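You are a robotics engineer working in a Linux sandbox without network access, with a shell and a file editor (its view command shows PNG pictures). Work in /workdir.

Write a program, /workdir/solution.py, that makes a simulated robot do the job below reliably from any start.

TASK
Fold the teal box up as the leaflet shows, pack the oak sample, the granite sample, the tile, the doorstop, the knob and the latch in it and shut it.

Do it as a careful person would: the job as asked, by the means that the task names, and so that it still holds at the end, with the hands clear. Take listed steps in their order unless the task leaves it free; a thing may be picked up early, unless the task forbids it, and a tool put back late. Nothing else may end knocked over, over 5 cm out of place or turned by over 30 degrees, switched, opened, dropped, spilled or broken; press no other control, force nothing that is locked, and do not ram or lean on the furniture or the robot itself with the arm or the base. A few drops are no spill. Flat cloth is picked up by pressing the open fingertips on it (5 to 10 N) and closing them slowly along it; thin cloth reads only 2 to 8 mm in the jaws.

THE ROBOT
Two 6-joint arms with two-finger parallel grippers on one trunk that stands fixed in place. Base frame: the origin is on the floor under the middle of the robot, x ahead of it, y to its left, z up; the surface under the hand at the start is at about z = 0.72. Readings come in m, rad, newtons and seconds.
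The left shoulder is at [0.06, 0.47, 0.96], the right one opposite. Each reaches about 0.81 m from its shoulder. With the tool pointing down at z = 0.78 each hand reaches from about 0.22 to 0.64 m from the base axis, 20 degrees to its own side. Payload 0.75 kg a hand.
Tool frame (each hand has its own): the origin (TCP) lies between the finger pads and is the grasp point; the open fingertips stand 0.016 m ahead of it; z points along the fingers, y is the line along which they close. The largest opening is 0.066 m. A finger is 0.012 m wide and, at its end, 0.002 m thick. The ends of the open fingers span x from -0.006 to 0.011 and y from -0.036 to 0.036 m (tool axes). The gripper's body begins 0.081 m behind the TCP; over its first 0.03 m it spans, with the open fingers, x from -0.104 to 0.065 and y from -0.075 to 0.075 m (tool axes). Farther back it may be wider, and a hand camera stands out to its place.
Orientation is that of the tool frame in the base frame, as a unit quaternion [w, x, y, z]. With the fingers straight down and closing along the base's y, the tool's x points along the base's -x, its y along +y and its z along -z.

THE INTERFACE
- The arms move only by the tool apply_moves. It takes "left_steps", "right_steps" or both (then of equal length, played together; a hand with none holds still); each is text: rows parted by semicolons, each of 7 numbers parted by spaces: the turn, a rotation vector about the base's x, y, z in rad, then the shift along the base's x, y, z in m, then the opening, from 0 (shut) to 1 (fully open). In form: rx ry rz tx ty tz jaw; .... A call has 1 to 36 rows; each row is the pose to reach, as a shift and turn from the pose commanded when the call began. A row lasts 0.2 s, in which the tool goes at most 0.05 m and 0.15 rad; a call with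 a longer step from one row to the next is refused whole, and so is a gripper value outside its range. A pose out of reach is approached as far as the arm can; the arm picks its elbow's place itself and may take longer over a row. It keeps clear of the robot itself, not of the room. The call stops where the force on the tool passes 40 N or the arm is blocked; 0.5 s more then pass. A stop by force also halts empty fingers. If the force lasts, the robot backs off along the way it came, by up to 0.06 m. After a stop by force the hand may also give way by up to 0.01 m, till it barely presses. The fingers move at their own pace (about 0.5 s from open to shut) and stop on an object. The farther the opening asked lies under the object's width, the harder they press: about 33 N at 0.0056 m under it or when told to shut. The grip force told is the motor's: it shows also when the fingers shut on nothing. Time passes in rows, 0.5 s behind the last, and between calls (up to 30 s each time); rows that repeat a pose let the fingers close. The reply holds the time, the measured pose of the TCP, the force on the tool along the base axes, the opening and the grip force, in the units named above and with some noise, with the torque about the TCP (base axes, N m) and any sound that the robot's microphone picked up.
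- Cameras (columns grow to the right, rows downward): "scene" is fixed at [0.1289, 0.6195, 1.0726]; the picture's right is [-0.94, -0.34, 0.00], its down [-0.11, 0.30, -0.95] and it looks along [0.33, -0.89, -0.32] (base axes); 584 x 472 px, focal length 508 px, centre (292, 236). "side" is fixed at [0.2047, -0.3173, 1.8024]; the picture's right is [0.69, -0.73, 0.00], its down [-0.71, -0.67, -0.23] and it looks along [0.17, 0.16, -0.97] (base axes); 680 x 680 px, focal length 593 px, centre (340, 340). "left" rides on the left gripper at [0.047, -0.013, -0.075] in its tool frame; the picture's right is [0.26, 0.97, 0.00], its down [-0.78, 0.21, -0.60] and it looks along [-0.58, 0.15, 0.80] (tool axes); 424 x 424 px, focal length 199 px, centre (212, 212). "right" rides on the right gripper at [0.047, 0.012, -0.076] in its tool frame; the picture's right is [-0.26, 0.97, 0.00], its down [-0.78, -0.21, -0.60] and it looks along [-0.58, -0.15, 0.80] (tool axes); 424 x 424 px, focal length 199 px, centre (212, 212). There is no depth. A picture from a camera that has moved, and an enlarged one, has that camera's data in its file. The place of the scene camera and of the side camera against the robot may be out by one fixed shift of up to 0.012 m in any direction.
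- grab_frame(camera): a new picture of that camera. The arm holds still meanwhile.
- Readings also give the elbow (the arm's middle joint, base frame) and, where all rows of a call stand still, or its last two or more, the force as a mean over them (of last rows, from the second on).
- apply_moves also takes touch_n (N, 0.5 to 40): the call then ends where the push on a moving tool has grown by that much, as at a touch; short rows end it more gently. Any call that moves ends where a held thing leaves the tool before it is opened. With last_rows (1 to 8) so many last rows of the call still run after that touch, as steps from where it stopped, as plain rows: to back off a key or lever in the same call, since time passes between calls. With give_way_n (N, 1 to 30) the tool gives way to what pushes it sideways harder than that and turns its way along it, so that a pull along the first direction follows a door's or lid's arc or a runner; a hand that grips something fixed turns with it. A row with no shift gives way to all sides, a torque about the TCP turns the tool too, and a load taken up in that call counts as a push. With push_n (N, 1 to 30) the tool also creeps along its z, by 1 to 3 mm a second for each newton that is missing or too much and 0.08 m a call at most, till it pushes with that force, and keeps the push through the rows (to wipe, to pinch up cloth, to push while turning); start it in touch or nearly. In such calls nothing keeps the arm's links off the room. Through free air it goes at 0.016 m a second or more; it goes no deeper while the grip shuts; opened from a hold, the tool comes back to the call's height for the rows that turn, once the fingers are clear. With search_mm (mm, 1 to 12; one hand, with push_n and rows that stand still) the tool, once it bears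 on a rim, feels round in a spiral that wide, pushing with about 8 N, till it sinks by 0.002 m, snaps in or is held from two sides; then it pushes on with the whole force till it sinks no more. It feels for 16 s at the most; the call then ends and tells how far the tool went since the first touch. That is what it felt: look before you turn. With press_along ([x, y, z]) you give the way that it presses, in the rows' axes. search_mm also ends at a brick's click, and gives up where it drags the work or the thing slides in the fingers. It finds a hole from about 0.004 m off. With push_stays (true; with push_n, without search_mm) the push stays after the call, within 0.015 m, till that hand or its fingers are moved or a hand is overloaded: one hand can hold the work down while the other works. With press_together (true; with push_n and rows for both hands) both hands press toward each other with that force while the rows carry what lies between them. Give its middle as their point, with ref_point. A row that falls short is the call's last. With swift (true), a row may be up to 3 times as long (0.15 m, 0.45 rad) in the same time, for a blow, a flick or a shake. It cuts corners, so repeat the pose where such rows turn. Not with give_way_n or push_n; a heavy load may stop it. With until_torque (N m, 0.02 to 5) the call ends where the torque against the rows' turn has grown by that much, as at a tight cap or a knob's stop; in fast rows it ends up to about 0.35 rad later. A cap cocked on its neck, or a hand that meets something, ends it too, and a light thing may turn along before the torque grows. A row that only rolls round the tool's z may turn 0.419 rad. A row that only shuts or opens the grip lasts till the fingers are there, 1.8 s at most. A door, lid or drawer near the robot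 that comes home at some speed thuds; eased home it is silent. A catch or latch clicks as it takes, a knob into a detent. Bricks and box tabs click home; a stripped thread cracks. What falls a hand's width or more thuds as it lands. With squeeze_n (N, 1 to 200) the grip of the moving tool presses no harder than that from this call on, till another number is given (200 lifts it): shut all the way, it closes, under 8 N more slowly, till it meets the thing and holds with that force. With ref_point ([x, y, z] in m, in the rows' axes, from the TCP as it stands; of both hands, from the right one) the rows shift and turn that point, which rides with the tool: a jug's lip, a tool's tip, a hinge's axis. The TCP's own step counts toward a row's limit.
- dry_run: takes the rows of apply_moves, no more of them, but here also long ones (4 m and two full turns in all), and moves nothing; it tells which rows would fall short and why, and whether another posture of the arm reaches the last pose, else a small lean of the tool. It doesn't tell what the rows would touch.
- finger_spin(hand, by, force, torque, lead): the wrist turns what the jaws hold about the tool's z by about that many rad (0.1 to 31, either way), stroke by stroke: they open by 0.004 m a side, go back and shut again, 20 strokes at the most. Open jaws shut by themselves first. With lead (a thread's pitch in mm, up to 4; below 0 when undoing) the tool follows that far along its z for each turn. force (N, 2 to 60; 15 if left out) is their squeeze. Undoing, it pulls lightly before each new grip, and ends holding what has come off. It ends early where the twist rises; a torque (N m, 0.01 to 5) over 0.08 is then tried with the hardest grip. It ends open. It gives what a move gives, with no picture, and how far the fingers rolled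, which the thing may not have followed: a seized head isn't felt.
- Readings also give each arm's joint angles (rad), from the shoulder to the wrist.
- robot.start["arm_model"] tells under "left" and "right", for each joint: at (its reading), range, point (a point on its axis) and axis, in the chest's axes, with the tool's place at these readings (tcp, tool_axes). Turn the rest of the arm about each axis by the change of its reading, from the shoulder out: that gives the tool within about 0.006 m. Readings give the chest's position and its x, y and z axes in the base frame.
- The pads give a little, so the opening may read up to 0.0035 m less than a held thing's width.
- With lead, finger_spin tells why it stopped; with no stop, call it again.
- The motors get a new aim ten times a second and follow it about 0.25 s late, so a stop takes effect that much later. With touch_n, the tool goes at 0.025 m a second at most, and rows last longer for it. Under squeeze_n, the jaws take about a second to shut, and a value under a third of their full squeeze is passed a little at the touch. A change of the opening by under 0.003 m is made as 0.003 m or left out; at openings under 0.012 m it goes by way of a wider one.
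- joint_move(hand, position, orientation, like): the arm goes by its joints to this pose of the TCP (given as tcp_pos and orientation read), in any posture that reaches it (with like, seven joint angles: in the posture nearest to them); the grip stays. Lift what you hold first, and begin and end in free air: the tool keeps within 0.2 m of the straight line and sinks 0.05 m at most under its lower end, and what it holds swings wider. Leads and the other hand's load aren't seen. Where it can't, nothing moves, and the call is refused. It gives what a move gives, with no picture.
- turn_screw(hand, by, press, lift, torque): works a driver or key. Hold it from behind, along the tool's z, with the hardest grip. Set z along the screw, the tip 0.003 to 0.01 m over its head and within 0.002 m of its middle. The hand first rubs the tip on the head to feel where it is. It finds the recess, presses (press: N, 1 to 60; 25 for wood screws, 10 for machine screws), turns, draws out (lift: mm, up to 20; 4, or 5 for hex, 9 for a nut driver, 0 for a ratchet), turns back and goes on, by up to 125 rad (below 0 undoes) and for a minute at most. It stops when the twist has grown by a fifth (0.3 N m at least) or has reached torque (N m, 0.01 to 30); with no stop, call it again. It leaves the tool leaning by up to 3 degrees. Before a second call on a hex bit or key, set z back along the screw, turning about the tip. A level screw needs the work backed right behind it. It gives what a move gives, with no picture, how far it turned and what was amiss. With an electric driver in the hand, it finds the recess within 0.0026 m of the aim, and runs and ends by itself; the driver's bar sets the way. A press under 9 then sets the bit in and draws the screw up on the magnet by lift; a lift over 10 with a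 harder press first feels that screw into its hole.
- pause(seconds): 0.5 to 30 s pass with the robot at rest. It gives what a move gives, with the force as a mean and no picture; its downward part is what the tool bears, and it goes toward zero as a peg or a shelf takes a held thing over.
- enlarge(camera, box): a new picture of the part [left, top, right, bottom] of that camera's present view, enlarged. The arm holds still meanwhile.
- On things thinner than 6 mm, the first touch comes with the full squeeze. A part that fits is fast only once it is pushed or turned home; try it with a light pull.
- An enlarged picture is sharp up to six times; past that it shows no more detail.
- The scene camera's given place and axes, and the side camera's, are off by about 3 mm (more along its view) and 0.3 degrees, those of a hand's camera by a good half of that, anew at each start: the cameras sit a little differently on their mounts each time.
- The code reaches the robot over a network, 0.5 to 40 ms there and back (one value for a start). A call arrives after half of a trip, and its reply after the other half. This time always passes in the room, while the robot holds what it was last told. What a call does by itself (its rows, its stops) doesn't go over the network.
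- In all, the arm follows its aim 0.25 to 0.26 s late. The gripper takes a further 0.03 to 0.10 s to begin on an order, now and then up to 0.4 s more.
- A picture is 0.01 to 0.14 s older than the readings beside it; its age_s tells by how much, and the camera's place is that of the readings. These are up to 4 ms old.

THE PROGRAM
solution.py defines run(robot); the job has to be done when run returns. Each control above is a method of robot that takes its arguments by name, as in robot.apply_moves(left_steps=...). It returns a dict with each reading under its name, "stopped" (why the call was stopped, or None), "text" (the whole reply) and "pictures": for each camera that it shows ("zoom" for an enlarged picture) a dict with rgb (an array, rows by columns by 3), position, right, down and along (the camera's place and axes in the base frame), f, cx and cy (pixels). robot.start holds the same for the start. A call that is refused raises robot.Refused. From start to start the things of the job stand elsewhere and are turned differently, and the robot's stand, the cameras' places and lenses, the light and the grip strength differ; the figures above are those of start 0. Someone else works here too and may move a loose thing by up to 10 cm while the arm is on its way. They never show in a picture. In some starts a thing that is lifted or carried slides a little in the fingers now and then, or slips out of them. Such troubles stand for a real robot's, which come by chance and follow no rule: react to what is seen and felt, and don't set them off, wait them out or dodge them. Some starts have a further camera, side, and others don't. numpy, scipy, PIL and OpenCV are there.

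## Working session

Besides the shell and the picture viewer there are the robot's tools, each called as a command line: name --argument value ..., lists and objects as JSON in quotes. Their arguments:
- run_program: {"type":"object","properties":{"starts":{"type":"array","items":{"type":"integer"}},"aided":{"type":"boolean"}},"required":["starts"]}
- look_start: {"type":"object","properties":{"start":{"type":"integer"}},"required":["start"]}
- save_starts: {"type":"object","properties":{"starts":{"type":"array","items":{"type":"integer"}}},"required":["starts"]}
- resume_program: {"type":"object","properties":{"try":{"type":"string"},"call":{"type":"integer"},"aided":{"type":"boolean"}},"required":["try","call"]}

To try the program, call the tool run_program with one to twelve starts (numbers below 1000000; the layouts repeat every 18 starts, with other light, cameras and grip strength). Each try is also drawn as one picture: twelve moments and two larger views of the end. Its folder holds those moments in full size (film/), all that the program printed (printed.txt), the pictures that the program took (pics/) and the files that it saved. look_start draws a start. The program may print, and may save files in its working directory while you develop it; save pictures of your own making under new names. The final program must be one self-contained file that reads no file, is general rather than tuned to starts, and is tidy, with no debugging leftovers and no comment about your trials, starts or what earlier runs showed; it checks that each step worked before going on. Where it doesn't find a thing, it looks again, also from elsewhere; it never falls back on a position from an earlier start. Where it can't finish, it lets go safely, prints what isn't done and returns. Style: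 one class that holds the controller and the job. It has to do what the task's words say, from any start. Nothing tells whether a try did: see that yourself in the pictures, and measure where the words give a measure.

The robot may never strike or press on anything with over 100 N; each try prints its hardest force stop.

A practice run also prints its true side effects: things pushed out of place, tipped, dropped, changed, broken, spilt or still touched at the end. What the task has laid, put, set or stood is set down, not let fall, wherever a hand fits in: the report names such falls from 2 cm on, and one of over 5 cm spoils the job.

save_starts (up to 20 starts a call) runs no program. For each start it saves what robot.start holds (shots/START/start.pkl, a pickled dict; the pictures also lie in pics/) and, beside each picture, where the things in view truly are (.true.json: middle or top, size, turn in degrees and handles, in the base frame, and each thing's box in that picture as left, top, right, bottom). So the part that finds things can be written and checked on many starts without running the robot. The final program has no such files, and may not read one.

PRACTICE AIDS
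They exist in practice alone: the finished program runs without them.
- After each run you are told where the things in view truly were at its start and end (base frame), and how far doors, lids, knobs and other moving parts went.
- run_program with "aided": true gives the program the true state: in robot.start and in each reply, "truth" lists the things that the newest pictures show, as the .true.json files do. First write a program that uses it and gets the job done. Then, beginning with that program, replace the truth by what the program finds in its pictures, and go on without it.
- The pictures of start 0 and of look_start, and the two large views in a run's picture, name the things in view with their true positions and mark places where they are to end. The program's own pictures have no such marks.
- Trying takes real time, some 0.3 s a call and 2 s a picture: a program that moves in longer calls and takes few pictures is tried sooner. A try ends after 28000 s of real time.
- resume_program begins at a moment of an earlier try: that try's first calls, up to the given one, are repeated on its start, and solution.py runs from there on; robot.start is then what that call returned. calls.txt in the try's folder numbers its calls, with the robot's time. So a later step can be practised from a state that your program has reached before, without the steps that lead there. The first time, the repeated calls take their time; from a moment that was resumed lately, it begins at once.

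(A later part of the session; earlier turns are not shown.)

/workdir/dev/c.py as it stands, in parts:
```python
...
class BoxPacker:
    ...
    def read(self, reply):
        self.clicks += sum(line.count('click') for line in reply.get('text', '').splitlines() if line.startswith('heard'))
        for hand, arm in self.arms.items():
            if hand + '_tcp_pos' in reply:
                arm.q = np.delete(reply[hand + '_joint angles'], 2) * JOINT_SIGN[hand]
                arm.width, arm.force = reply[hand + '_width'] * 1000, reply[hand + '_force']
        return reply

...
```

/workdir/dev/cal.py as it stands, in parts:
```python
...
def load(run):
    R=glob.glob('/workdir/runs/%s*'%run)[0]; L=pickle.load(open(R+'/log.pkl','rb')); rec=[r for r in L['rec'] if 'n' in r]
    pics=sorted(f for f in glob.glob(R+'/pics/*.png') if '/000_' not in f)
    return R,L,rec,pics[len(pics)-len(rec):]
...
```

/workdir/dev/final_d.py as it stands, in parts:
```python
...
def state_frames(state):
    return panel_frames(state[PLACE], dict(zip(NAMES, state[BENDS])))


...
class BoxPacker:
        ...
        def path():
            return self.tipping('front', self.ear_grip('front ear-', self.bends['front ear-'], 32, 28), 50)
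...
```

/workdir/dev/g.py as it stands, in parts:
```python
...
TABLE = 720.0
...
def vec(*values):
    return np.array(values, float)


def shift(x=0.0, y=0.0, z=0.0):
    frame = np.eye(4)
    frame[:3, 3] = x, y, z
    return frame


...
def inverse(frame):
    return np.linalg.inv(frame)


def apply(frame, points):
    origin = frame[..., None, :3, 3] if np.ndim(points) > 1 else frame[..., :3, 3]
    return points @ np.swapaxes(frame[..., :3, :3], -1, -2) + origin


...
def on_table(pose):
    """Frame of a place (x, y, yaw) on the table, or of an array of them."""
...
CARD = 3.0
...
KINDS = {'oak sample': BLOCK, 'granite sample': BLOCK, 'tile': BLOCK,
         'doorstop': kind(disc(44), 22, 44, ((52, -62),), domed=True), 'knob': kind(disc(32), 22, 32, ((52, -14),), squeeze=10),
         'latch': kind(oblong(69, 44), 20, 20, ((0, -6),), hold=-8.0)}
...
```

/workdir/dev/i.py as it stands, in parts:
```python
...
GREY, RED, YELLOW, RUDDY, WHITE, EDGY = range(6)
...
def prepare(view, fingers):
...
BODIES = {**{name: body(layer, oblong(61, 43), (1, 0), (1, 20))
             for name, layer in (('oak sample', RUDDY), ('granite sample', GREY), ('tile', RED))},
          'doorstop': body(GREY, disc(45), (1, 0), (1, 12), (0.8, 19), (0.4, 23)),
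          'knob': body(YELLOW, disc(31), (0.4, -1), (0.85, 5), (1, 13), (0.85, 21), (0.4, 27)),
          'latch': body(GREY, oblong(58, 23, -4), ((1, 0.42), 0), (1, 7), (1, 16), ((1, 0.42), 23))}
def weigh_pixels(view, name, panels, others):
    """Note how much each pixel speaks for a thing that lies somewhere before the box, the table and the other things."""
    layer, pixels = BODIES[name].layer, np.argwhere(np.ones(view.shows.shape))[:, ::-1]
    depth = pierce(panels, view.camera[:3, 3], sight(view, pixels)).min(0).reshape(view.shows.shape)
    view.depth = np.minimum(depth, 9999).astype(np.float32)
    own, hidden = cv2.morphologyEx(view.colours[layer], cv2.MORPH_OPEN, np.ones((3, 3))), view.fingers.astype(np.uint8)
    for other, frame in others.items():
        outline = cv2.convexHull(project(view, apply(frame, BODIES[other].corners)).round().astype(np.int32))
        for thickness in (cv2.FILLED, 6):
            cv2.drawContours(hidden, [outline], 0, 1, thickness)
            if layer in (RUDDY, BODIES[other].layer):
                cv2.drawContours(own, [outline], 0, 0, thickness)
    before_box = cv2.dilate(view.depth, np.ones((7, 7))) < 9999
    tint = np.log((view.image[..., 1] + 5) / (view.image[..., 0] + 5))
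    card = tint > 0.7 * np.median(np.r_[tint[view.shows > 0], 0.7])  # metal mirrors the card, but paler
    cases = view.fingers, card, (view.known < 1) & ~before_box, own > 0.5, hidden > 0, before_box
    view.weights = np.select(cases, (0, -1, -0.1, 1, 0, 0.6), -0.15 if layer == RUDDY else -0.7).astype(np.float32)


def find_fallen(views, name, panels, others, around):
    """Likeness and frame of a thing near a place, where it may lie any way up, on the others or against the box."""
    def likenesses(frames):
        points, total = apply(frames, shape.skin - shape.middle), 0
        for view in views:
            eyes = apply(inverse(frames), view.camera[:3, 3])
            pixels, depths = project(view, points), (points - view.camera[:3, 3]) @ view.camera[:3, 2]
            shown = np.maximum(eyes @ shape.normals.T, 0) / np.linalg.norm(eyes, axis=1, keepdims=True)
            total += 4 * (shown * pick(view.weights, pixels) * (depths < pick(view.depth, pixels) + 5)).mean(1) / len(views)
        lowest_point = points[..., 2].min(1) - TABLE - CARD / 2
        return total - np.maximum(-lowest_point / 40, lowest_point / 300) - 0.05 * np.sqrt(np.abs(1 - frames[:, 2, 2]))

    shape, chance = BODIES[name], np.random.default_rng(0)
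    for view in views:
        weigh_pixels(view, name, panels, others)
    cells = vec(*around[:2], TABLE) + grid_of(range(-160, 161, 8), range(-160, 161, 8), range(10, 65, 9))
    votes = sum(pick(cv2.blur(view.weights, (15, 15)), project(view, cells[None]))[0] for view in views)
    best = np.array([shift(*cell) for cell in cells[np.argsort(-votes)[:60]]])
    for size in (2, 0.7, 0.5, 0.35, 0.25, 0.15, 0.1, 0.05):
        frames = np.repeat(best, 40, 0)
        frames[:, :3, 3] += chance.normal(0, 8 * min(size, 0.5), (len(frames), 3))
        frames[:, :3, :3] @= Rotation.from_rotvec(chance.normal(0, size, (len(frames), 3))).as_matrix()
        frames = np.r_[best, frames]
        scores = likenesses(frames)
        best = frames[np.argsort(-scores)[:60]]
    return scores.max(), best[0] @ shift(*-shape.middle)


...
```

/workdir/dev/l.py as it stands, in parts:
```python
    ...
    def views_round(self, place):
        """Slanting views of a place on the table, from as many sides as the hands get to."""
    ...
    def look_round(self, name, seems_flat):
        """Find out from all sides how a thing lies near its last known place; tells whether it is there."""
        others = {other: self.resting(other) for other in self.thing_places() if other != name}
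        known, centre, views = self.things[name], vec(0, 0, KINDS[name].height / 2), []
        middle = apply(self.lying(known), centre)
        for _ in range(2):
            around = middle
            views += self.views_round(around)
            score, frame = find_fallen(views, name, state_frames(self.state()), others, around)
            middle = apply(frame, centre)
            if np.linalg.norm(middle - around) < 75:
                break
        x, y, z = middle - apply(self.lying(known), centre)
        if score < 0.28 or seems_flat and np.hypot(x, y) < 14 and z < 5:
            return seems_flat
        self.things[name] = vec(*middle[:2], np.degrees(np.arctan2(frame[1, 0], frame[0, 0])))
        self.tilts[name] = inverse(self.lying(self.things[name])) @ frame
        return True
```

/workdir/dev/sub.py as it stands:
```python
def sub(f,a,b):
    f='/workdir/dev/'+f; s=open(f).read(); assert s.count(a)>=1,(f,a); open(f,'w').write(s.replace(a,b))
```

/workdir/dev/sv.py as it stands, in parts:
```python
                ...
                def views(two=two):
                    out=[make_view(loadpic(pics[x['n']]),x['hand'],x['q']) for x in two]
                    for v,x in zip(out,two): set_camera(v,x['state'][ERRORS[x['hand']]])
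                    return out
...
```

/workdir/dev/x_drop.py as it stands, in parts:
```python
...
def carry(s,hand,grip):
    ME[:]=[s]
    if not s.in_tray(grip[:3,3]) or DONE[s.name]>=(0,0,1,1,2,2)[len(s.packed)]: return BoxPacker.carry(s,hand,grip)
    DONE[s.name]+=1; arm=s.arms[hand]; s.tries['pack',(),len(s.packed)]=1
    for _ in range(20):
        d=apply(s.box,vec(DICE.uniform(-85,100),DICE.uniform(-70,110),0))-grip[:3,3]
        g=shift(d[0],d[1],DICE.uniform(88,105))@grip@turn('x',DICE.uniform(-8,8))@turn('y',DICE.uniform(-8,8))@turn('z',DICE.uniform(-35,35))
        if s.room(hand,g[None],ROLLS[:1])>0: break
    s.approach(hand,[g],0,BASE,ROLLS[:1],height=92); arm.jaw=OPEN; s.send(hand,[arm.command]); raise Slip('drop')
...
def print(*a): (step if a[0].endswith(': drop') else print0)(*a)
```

View /tmp/a.png

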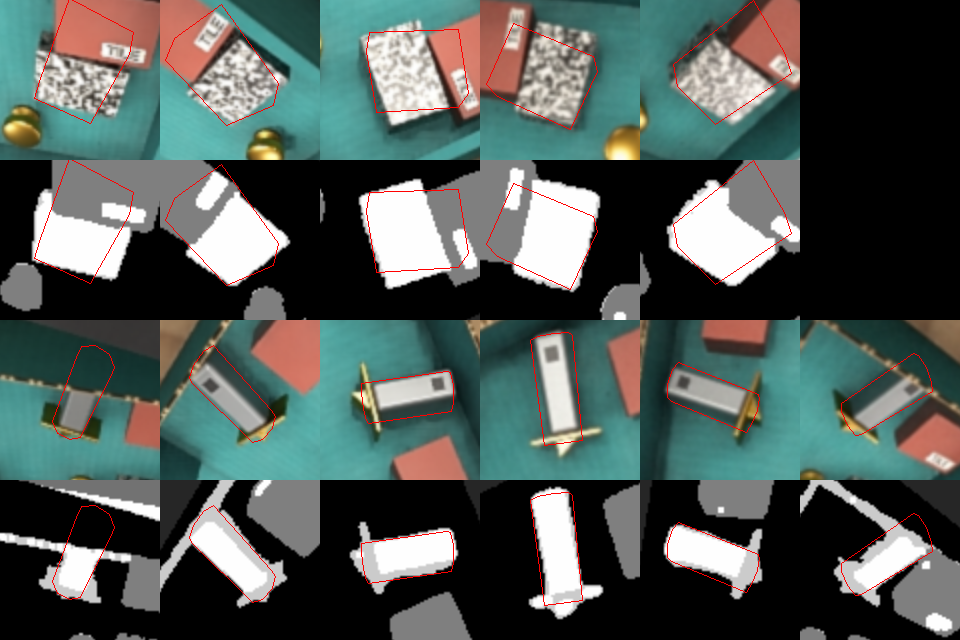

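```bash
cd /workdir/dev; cat > /tmp/e.py <<'E'
import sys; sys.path.insert(0,'.')
from sub import sub
sub('i.py',"""(0, -1, -0.1, 1, 0, 0.6), -0.15 if layer == RUDDY else -0.7)""","""(0, -0.5, -0.1, 1, 0, 0.5), -0.15 if layer == RUDDY else -0.3)""")
sub('i.py',"""        lowest_point = points[..., 2].min(1) - TABLE - CARD / 2
""","""        for other, frame in others.items():
            inner = np.abs(apply(inverse(frame), points) - BODIES[other].middle) < np.ptp(BODIES[other].corners, axis=0) / 2
            total -= inner.all(-1).mean(1)
        lowest_point = points[..., 2].min(1) - TABLE - CARD / 2
""")
sub('i.py',"""    for size in (2, 0.7, 0.5, 0.35, 0.25, 0.15, 0.1, 0.05):
        frames = np.repeat(best, 40, 0)
        frames[:, :3, 3] += chance.normal(0, 8 * min(size, 0.5), (len(frames), 3))
        frames[:, :3, :3] @= Rotation.from_rotvec(chance.normal(0, size, (len(frames), 3))).as_matrix()
        frames = np.r_[best, frames]
        scores = likenesses(frames)
        best = frames[np.argsort(-scores)[:60]]
""","""    for size, count in ((2, 60), (0.7, 60), (0.5, 60), (0.35, 40), (0.25, 20), (0.15, 10), (0.1, 5), (0.05, 2)):
        frames = np.repeat(best[:count], 2400 // count, 0)
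        steps = chance.normal(0, size, (2, len(frames), 3))
        steps[:, ::len(frames) // count] = 0
        frames[:, :3, 3] += 8 * np.clip(steps[0], -1, 1)
        frames[:, :3, :3] @= Rotation.from_rotvec(steps[1]).as_matrix()
        scores = likenesses(frames).reshape(count, -1)
        best = frames.reshape(count, -1, 4, 4)[np.arange(count), scores.argmax(1)][np.argsort(-scores.max(1))]
""")
E
python3 /tmp/e.py; grep -n "^def apply" -A6 g.py; cat o.py; python3 t40.py 104 105 106 107
```

```text
55:def apply(frame, points):
56-    origin = frame[..., None, :3, 3] if np.ndim(points) > 1 else frame[..., :3, 3]
57-    return points @ np.swapaxes(frame[..., :3, :3], -1, -2) + origin
58-
59-
60-def turn_between(a, b):
61-    return Rotation.from_matrix(b[:3, :3] @ a[:3, :3].T).as_rotvec()
import json,glob,sys,os,time,pickle
from PIL import Image
for f_ in('g.py','v.py','w.py','i.py'):
    if os.path.exists('/workdir/dev/'+f_): exec(compile(open('/workdir/dev/'+f_).read(),f_,'exec'))
np.set_printoptions(precision=1,suppress=True,linewidth=200)
def loadpic(f):
    j=json.load(open(f[:-4]+'.json')); j['rgb']=np.array(Image.open(f).convert('RGB')); return j
def grid(ims,cols,out):
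    H=max(i.shape[0] for i in ims); W=max(i.shape[1] for i in ims)
    ims=[np.pad(i,((0,H-i.shape[0]),(0,W-i.shape[1]),(0,0))) for i in ims]; ims+=[ims[0]*0]*(-len(ims)%cols)
    Image.fromarray(np.vstack([np.hstack(ims[i:i+cols]) for i in range(0,len(ims),cols)])).save(out)
def draw(view,state,k=1.5,text=''):
    im=cv2.resize(np.clip(view.image,0,255).astype('u1'),None,fx=k,fy=k,interpolation=cv2.INTER_CUBIC)
    set_camera(view,state[ERRORS[view.hand]]); e=teal_edges(view,state_frames(state))
    if len(e.points):
        o,t=edge_offsets(view,e,2)
        for u,oo,tt,ol in zip(e.pixels,o,t,e.outline): cv2.circle(im,tuple(np.round((u+.5)*k-.5).astype(int)),1,((255,255,0) if ol else (255,255,255)) if tt and abs(oo)<1 else (255,0,0),-1)
    cv2.putText(im,text,(3,14),0,.5,(255,255,0),1)
    return im
knob   0.95 err [-9.3 -2.3  2.9] boxerr [-10.4  -1.7] tilt 5/0 yaw 61 4.0s
tile   0.88 err [-8.8 -3.2  1.4] boxerr [-9.4 -2.4] tilt 5/0 yaw 0 3.8s
doors  0.88 err [-8.7 -1.2  3. ] boxerr [-9.6 -2.6] tilt 13/0 yaw 19 5.1s
knob   0.95 err [-1.5 -0.5  0.2] boxerr [-0.4  2.2] tilt 14/0 yaw -87 3.3s
latch  0.76 err [-2.5 -2.3 -0.3] boxerr [-1.8  2.1] tilt 24/0 yaw 1 3.3s
grani  0.95 err [-3.5 -0.4  0.5] boxerr [-0.8  2.2] tilt 3/0 yaw -1 4.9s
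doors  0.38 err [-6.9  0.1 -0.2] boxerr [-1.3  2.2] tilt 88/95 yaw 4 4.1s
oak s  0.60 err [-1.9  1.6  0. ] boxerr [-1.2  2.2] tilt 2/0 yaw 0 4.4s
grani  0.94 err [-2.  -0.  -0.6] boxerr [-1.8  2.3] tilt 1/180 yaw 7 3.6s
latch  0.72 err [-0.2  0.3  0.8] boxerr [-1.   2.6] tilt 12/0 yaw 1 3.6s
doors  0.93 err [-1.2  1.5  0.5] boxerr [-0.6  2.4] tilt 174/180 yaw 18 5.0s
doors  0.27 err [-0.7  1.1  2.5] boxerr [-1.   2.2] tilt 111/116 yaw -4 3.5s
doors  0.13 err [3.1 1.4 4.1] boxerr [-1.   2.2] tilt 88/116 yaw -6 5.9s
```

```bash
cd /workdir/dev; cat > t43.py <<'E'
exec(open('/workdir/dev/o.py').read())
for f in [f for a in sys.argv[1:] for f in sorted(glob.glob('/workdir/runs/%s*/drops.pkl'%a))]:
    for d in pickle.load(open(f,'rb'))[:4]:
        n=d['name']; views=[]
        for v in d['views']:
            v=SimpleNamespace(**v); v.image=v.image.astype('float32'); views.append(prepare(v,v.fingers))
        others={k:(on_table(p)@shift(z=3) if np.ndim(p)==1 else p) for k,p in d['others'].items() if k!=n}
        sc,F=find_fallen(views,n,state_frames(d['state']),others,d['at']); others[n]=F; out=[]
        for m in KINDS:
            if np.abs(1e3*np.array(d['tt'][m]['centre'])-d['at'])[:2].max()>200:
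                s2,G=find_fallen(views,m,state_frames(d['state']),{k:v for k,v in others.items() if k!=m},d['at']); out.append('%s %.2f'%(m[:4],s2))
        print(n[:4],'%.2f'%sc,out,flush=True)
E
python3 t43.py 104 105 106 107
```

```text
knob 0.95 ['oak  -0.06', 'tile -0.21', 'door -0.12', 'latc -0.15']
tile 0.88 ['oak  -0.21', 'door 0.01', 'latc -0.03']
door 0.88 ['oak  -0.19', 'latc 0.02']
knob 0.95 ['oak  -0.06', 'gran -0.11']
latc 0.76 ['gran -0.05']
gran 0.95 ['oak  -0.05', 'door 0.00']
door 0.38 ['oak  0.03']
gran 0.94 []
latc 0.72 ['oak  -0.06']
door 0.93 ['oak  0.03']
door 0.27 ['oak  -0.10']
```

```bash
cd /workdir/dev; cat > /tmp/e.py <<'E'
import sys; sys.path.insert(0,'.')
from sub import sub
sub('l.py',"""        known, centre, views = self.things[name], vec(0, 0, KINDS[name].height / 2), []
""","""        known, centre = self.things[name], vec(0, 0, KINDS[name].height / 2)
""")
sub('l.py',"""            views += self.views_round(around)
            score, frame = find_fallen(views, name,""","""            score, frame = find_fallen(self.views_round(around), name,""")
sub('l.py',"if score < 0.28 or","if score < 0.17 or")
sub('x_drop.py',"(0,0,1,1,2,2)","(0,0,1,0,1,1)")
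E
python3 /tmp/e.py; cat mk; grep -n "DICE" dv.py | head; cat dv.py | head -120
```

```text
#!/bin/bash
# mk final | mk dev [stop-steps] [run-number call]
cd /workdir/dev; CORE="g.py v.py w.py i.py c.py l.py j.py p.py s.py"
if [ "$1" = final ]; then cat $CORE r.py > ../solution.py
else cat $CORE dv.py > ../solution.py; echo "STOP='$2'" >> ../solution.py
  if [ -n "$3" ]; then echo "STATE='$(cat $(ls -d ../runs/$3* | head -1)/state_$4.txt)'" >> ../solution.py; else echo "STATE=None" >> ../solution.py; fi
fi
python3 -m py_compile ../solution.py
14:NOW=[0]; import random; DICE=random.SystemRandom()
54:        if 'FAULTS' in STOP and s.armed and DICE.random()<0.02:


import pickle,base64,zlib,time,traceback,builtins
np.set_printoptions(precision=1, suppress=True, linewidth=200)
TN={'front wall':'front','wall top':'rim','inner wall':'inner','back wall':'back','lid':'lid','lid flap':'tuck'}
for a_,m_ in(('left','+'),('right','-')): TN.update({a_+' side':'side'+m_,a_+' front ear':'front ear'+m_,a_+' back ear':'back ear'+m_,a_+' lid wing':'wing'+m_})
def short(n): return n.replace('front e','fe').replace('back e','be').replace('ar','').replace('side','s').replace('wing','w')
def S(a,k=0): return ' '.join(('%.'+str(k)+'f')%x for x in np.ravel(a)).replace('-0 ','0 ')
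FULL=open('full.txt','w')
def log(*a): builtins.print(*a,file=FULL,flush=True)
STEPS=open('steps.txt','w')
def step(*a): builtins.print(*a,file=STEPS,flush=True); log(*a)
def print(*a): builtins.print(NOW[0],*a); step(*a)
NOW=[0]; import random; DICE=random.SystemRandom()
class Counting:
    def __init__(s,r,n): s.r=r; s.n=n; s.start=r.start; s.Refused=r.Refused
    def __getattr__(s,k):
        def f(**kw):
            out=getattr(s.r,k)(**kw); s.n+=1; return out
        return f
class Dev(BoxPacker):
    tb=None; rec=[]; stop_at=None; line=''; armed=False
    def read(s,r):
        super().read(r)
        if s.tb is None: s.tb={}; s.shown={}; s.tbox=None; s.tt={}
        for t in r.get('truth',[]) or []:
            t['t']=r.get('t')
            if 'now' in t: s.tb[TN[t['name'][9:]]]=t['now']
            elif t['name']=='teal box': s.tbox=t
            elif t['name'] in KINDS: s.tt[t['name']]=t
        for l in r.get('text','').split('\n'):
            if l.startswith('heard'): log('   !',l[:100]); s.line+=' <'+l[7:30]+'>'
        if r.get('stopped'): log('   STOP',r['stopped'])
        if 'out of reach' in r.get('text',''): log('   REACH',[l[:200] for l in r['text'].split('\n') if 'reach' in l],{h:S(a.q,2)+' want '+S(getattr(a,'want',0),2) for h,a in s.arms.items()})
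        s.t=r.get('t',0); s.F={h:r.get(h+'_force',(0,0,0)) for h in HANDS}
        return r
    def tplace(s): t=s.tbox; return vec(t['centre'][0]*1e3,t['centre'][1]*1e3,t['yaw']%360-180) if t else s.place
    def tthing(s,n): t=s.tt[n]; return vec(t['centre'][0]*1e3,t['centre'][1]*1e3,t.get('yaw',0))
    def changed(s):
        ch={short(n):v for n,v in s.tb.items() if abs(v-s.shown.get(n,0))>1.5}; s.shown.update({n:v for n,v in s.tb.items() if short(n) in ch})
        out=' '.join('%s %.0f'%x for x in ch.items())
        for n in s.packed:
            if n in s.tt and s.tt[n].get('t')==s.tbox.get('t'):
                p=apply(inverse(on_table(s.tplace())),vec(*s.tthing(n)[:2],0))[:2]
                if np.linalg.norm(p-s.shown.get(n,0))>3: s.shown[n]=p; out+=' %s(%s)'%(n[:4],S(p))
        return out
    def wrong(s,k=4): return ' '.join('%s %.0f/%.0f'%(short(n),s.bends[n],v) for n,v in s.tb.items() if abs(v-s.bends[n])>k)
    def note(s,text,hand):
        a=s.arms[hand]; B=inverse(s.box); e=(B@s.hand(hand)-B@s.aim(hand))[:3,3]; d=B[:3,:3]@np.r_[(s.tplace()-s.place)[:2],0]
        log(f"    {s.robot.n} {hand[0]} {text} w{a.width:.1f} e[{S(e)}] F[{S(B[:3,:3]@s.F[hand])}] box[{S([d[0],d[1],s.tplace()[2]-s.place[2],s.tbox['tilt'] if s.tbox else 0])}]",s.changed())
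    def move(s,hand,*a,**k):
        try: super().move(hand,*a,**k)
        finally: s.note('move',hand)
        if 'FAULTS' in STOP and s.armed and DICE.random()<0.02:
            s.armed=False; f=[x for x in traceback.extract_stack() if x.name not in('move','perform','work','run','<module>')][-3:]
            raise Slip('TEST FAULT %d '%s.robot.n+' '.join('%s:%d'%(x.name,x.lineno) for x in f))
    def jaws(s,hand,width,*a,**k):
        if k.get('squeeze',99)<7: w=super().jaws(hand,width,*a,**k); s.note('jaws %d soft'%width,hand); return w
        w=super().jaws(hand,width,*a,**k); s.note('jaws %d'%width,hand)
        if width==0: s.line+=' w%.1f'%w
        return w
    def let_go(s): s.armed=False; super().let_go()
    def rim_grip(s,front,rim,out=1.3): return BoxPacker.rim_grip(front,rim,out+float((STOP+' OUT=0').split('OUT=')[1].split()[0]))
    def wait(s,t): super().wait(t); s.note('wait','right')
    def view(s,hand,part=None):
        v=super().view(hand,part); s.rec.append(dict(n=s.robot.n,hand=hand,q=v.q,zoom=part is not None,state=s.state(),tb=dict(s.tb),tplace=s.tplace(),tt={n:s.tthing(n) for n in s.tt},by=traceback.extract_stack()[-2].name)); return v
    def glance(s,hand):
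        p=s.place.copy()
        try: super().glance(hand)
        finally: log('   %d glance by[%s] err[%s]'%(s.robot.n,S(s.place-p,1),S(s.place-s.tplace(),1)),s.wrong(2.5))
    def spot(s,hand,name):
        p=s.things[name].copy(); r=super().spot(hand,name)
        e=r-s.tthing(name) if name in s.tt else r*0; e[2]=(e[2]+90)%180-90
        log('   %d spot %s by[%s] err[%s]'%(s.robot.n,name,S(r-p,1),S(e,1))); s.line+=' %s:%s[%s]'%(name[:4],hand[0],S(e[:2 if KINDS[name].round else 3])); return r
    def survey(s,expected=None):
        p=s.place.copy(); MATCH.clear(); s.rec.append(dict(survey=expected,state=s.state()))
        try: super().survey(expected)
        finally:
            e=s.place-s.tplace(); log('   %d survey at[%s] by[%s] err[%s] agree[%s]'%(s.robot.n,S(s.place),S(s.place-p),S(e,1),S(MATCH,2)),s.wrong(2.5))
            if np.abs(e).max()>3 or s.wrong(7) or len(MATCH)>2: s.line+=' (%d err[%s] %s a[%s])'%(s.robot.n,S(e),s.wrong(7),S(MATCH,2))
    def place_from(s,hand):
        p=super().place_from(hand); log('   place_from',S(p-s.place,1),S(p-s.tplace(),1)); return p
    def slide(s,p):
        super().slide(p); s.line+=' >[%s]'%S(s.place)
    def look_for_things(s,*a):
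        try: return super().look_for_things(*a)
        finally:
            out=[]
            for n,p in s.thing_places().items():
                e=p-s.tthing(n) if n in s.tt else p*0; e[2]=(e[2]+90)%180-90; out.append('%s[%s]'%(n[:4],S(e[:2 if KINDS[n].round else 3])))
            s.line+=' things '+' '.join(out)
    def get_ready(s):
        if STATE:
            s.__dict__.update(pickle.loads(zlib.decompress(base64.b64decode(STATE)))); s.robot.n=s.calls; s.rec=[]
            if 'MID' in STOP:
                s.tb=None; s.read(s.robot.start); s.read(s.robot.grab_frame(camera='scene')); s.place=s.tplace()
                for n in s.things:
                    if n in s.tt: s.things[n]=s.tthing(n)
                for h in HANDS: s.lose_track(h); s.arms[h].jaw=0 if s.arms[h].width<10 else s.arms[h].width
                s.let_go(); s.survey({'side-':82,'front ear-':89,'back ear-':89}); print('mid',s.place,s.wrong(0))
            if 'FRESH' in STOP:
                s.tb=None; s.read(s.robot.start)
                for h in HANDS: s.lose_track(h); s.arms[h].jaw=s.arms[h].width
                s.survey({n:s.bends[n] for n in WINGS+('tuck','back','lid')}); print('fresh',s.place,s.wrong(0))
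            return
        super().get_ready()
        step(s.robot.n,'ready [%s] err[%s] leaflet[%s]'%(S(s.place),S(s.place-s.tplace(),1),S(s.leaflet[:2,3])),s.line)
    def perform(s,action,args,bends):
        s.calls=NOW[0]=s.robot.n; s.line=''; before=dict(s.tb or s.bends); est=dict(s.bends)
        keep={k:v for k,v in s.__dict__.items() if k not in('robot','rec')}
        open('state_%d.txt'%s.calls,'wb').write(base64.b64encode(zlib.compress(pickle.dumps(keep))))
        name=action.__name__+' '+','.join(map(short,args))
        if action.__name__ in STOP: raise SystemExit
        log('==',s.calls,name); s.armed=True
        try: super().perform(action,args,bends)
        finally:
            now=s.tb or s.bends
            step(s.calls,name+s.line,'|',' '.join('%s %.0f'%(short(n),v) for n,v in now.items() if abs(v-before.get(n,0))>3))
MATCH=[]; match0=match
def match(*a):
```

```bash
cd /workdir/dev; ./mk dev && cat x_drop.py >> ../solution.py; python3 -m py_compile ../solution.py
```

```text
(no output)
```

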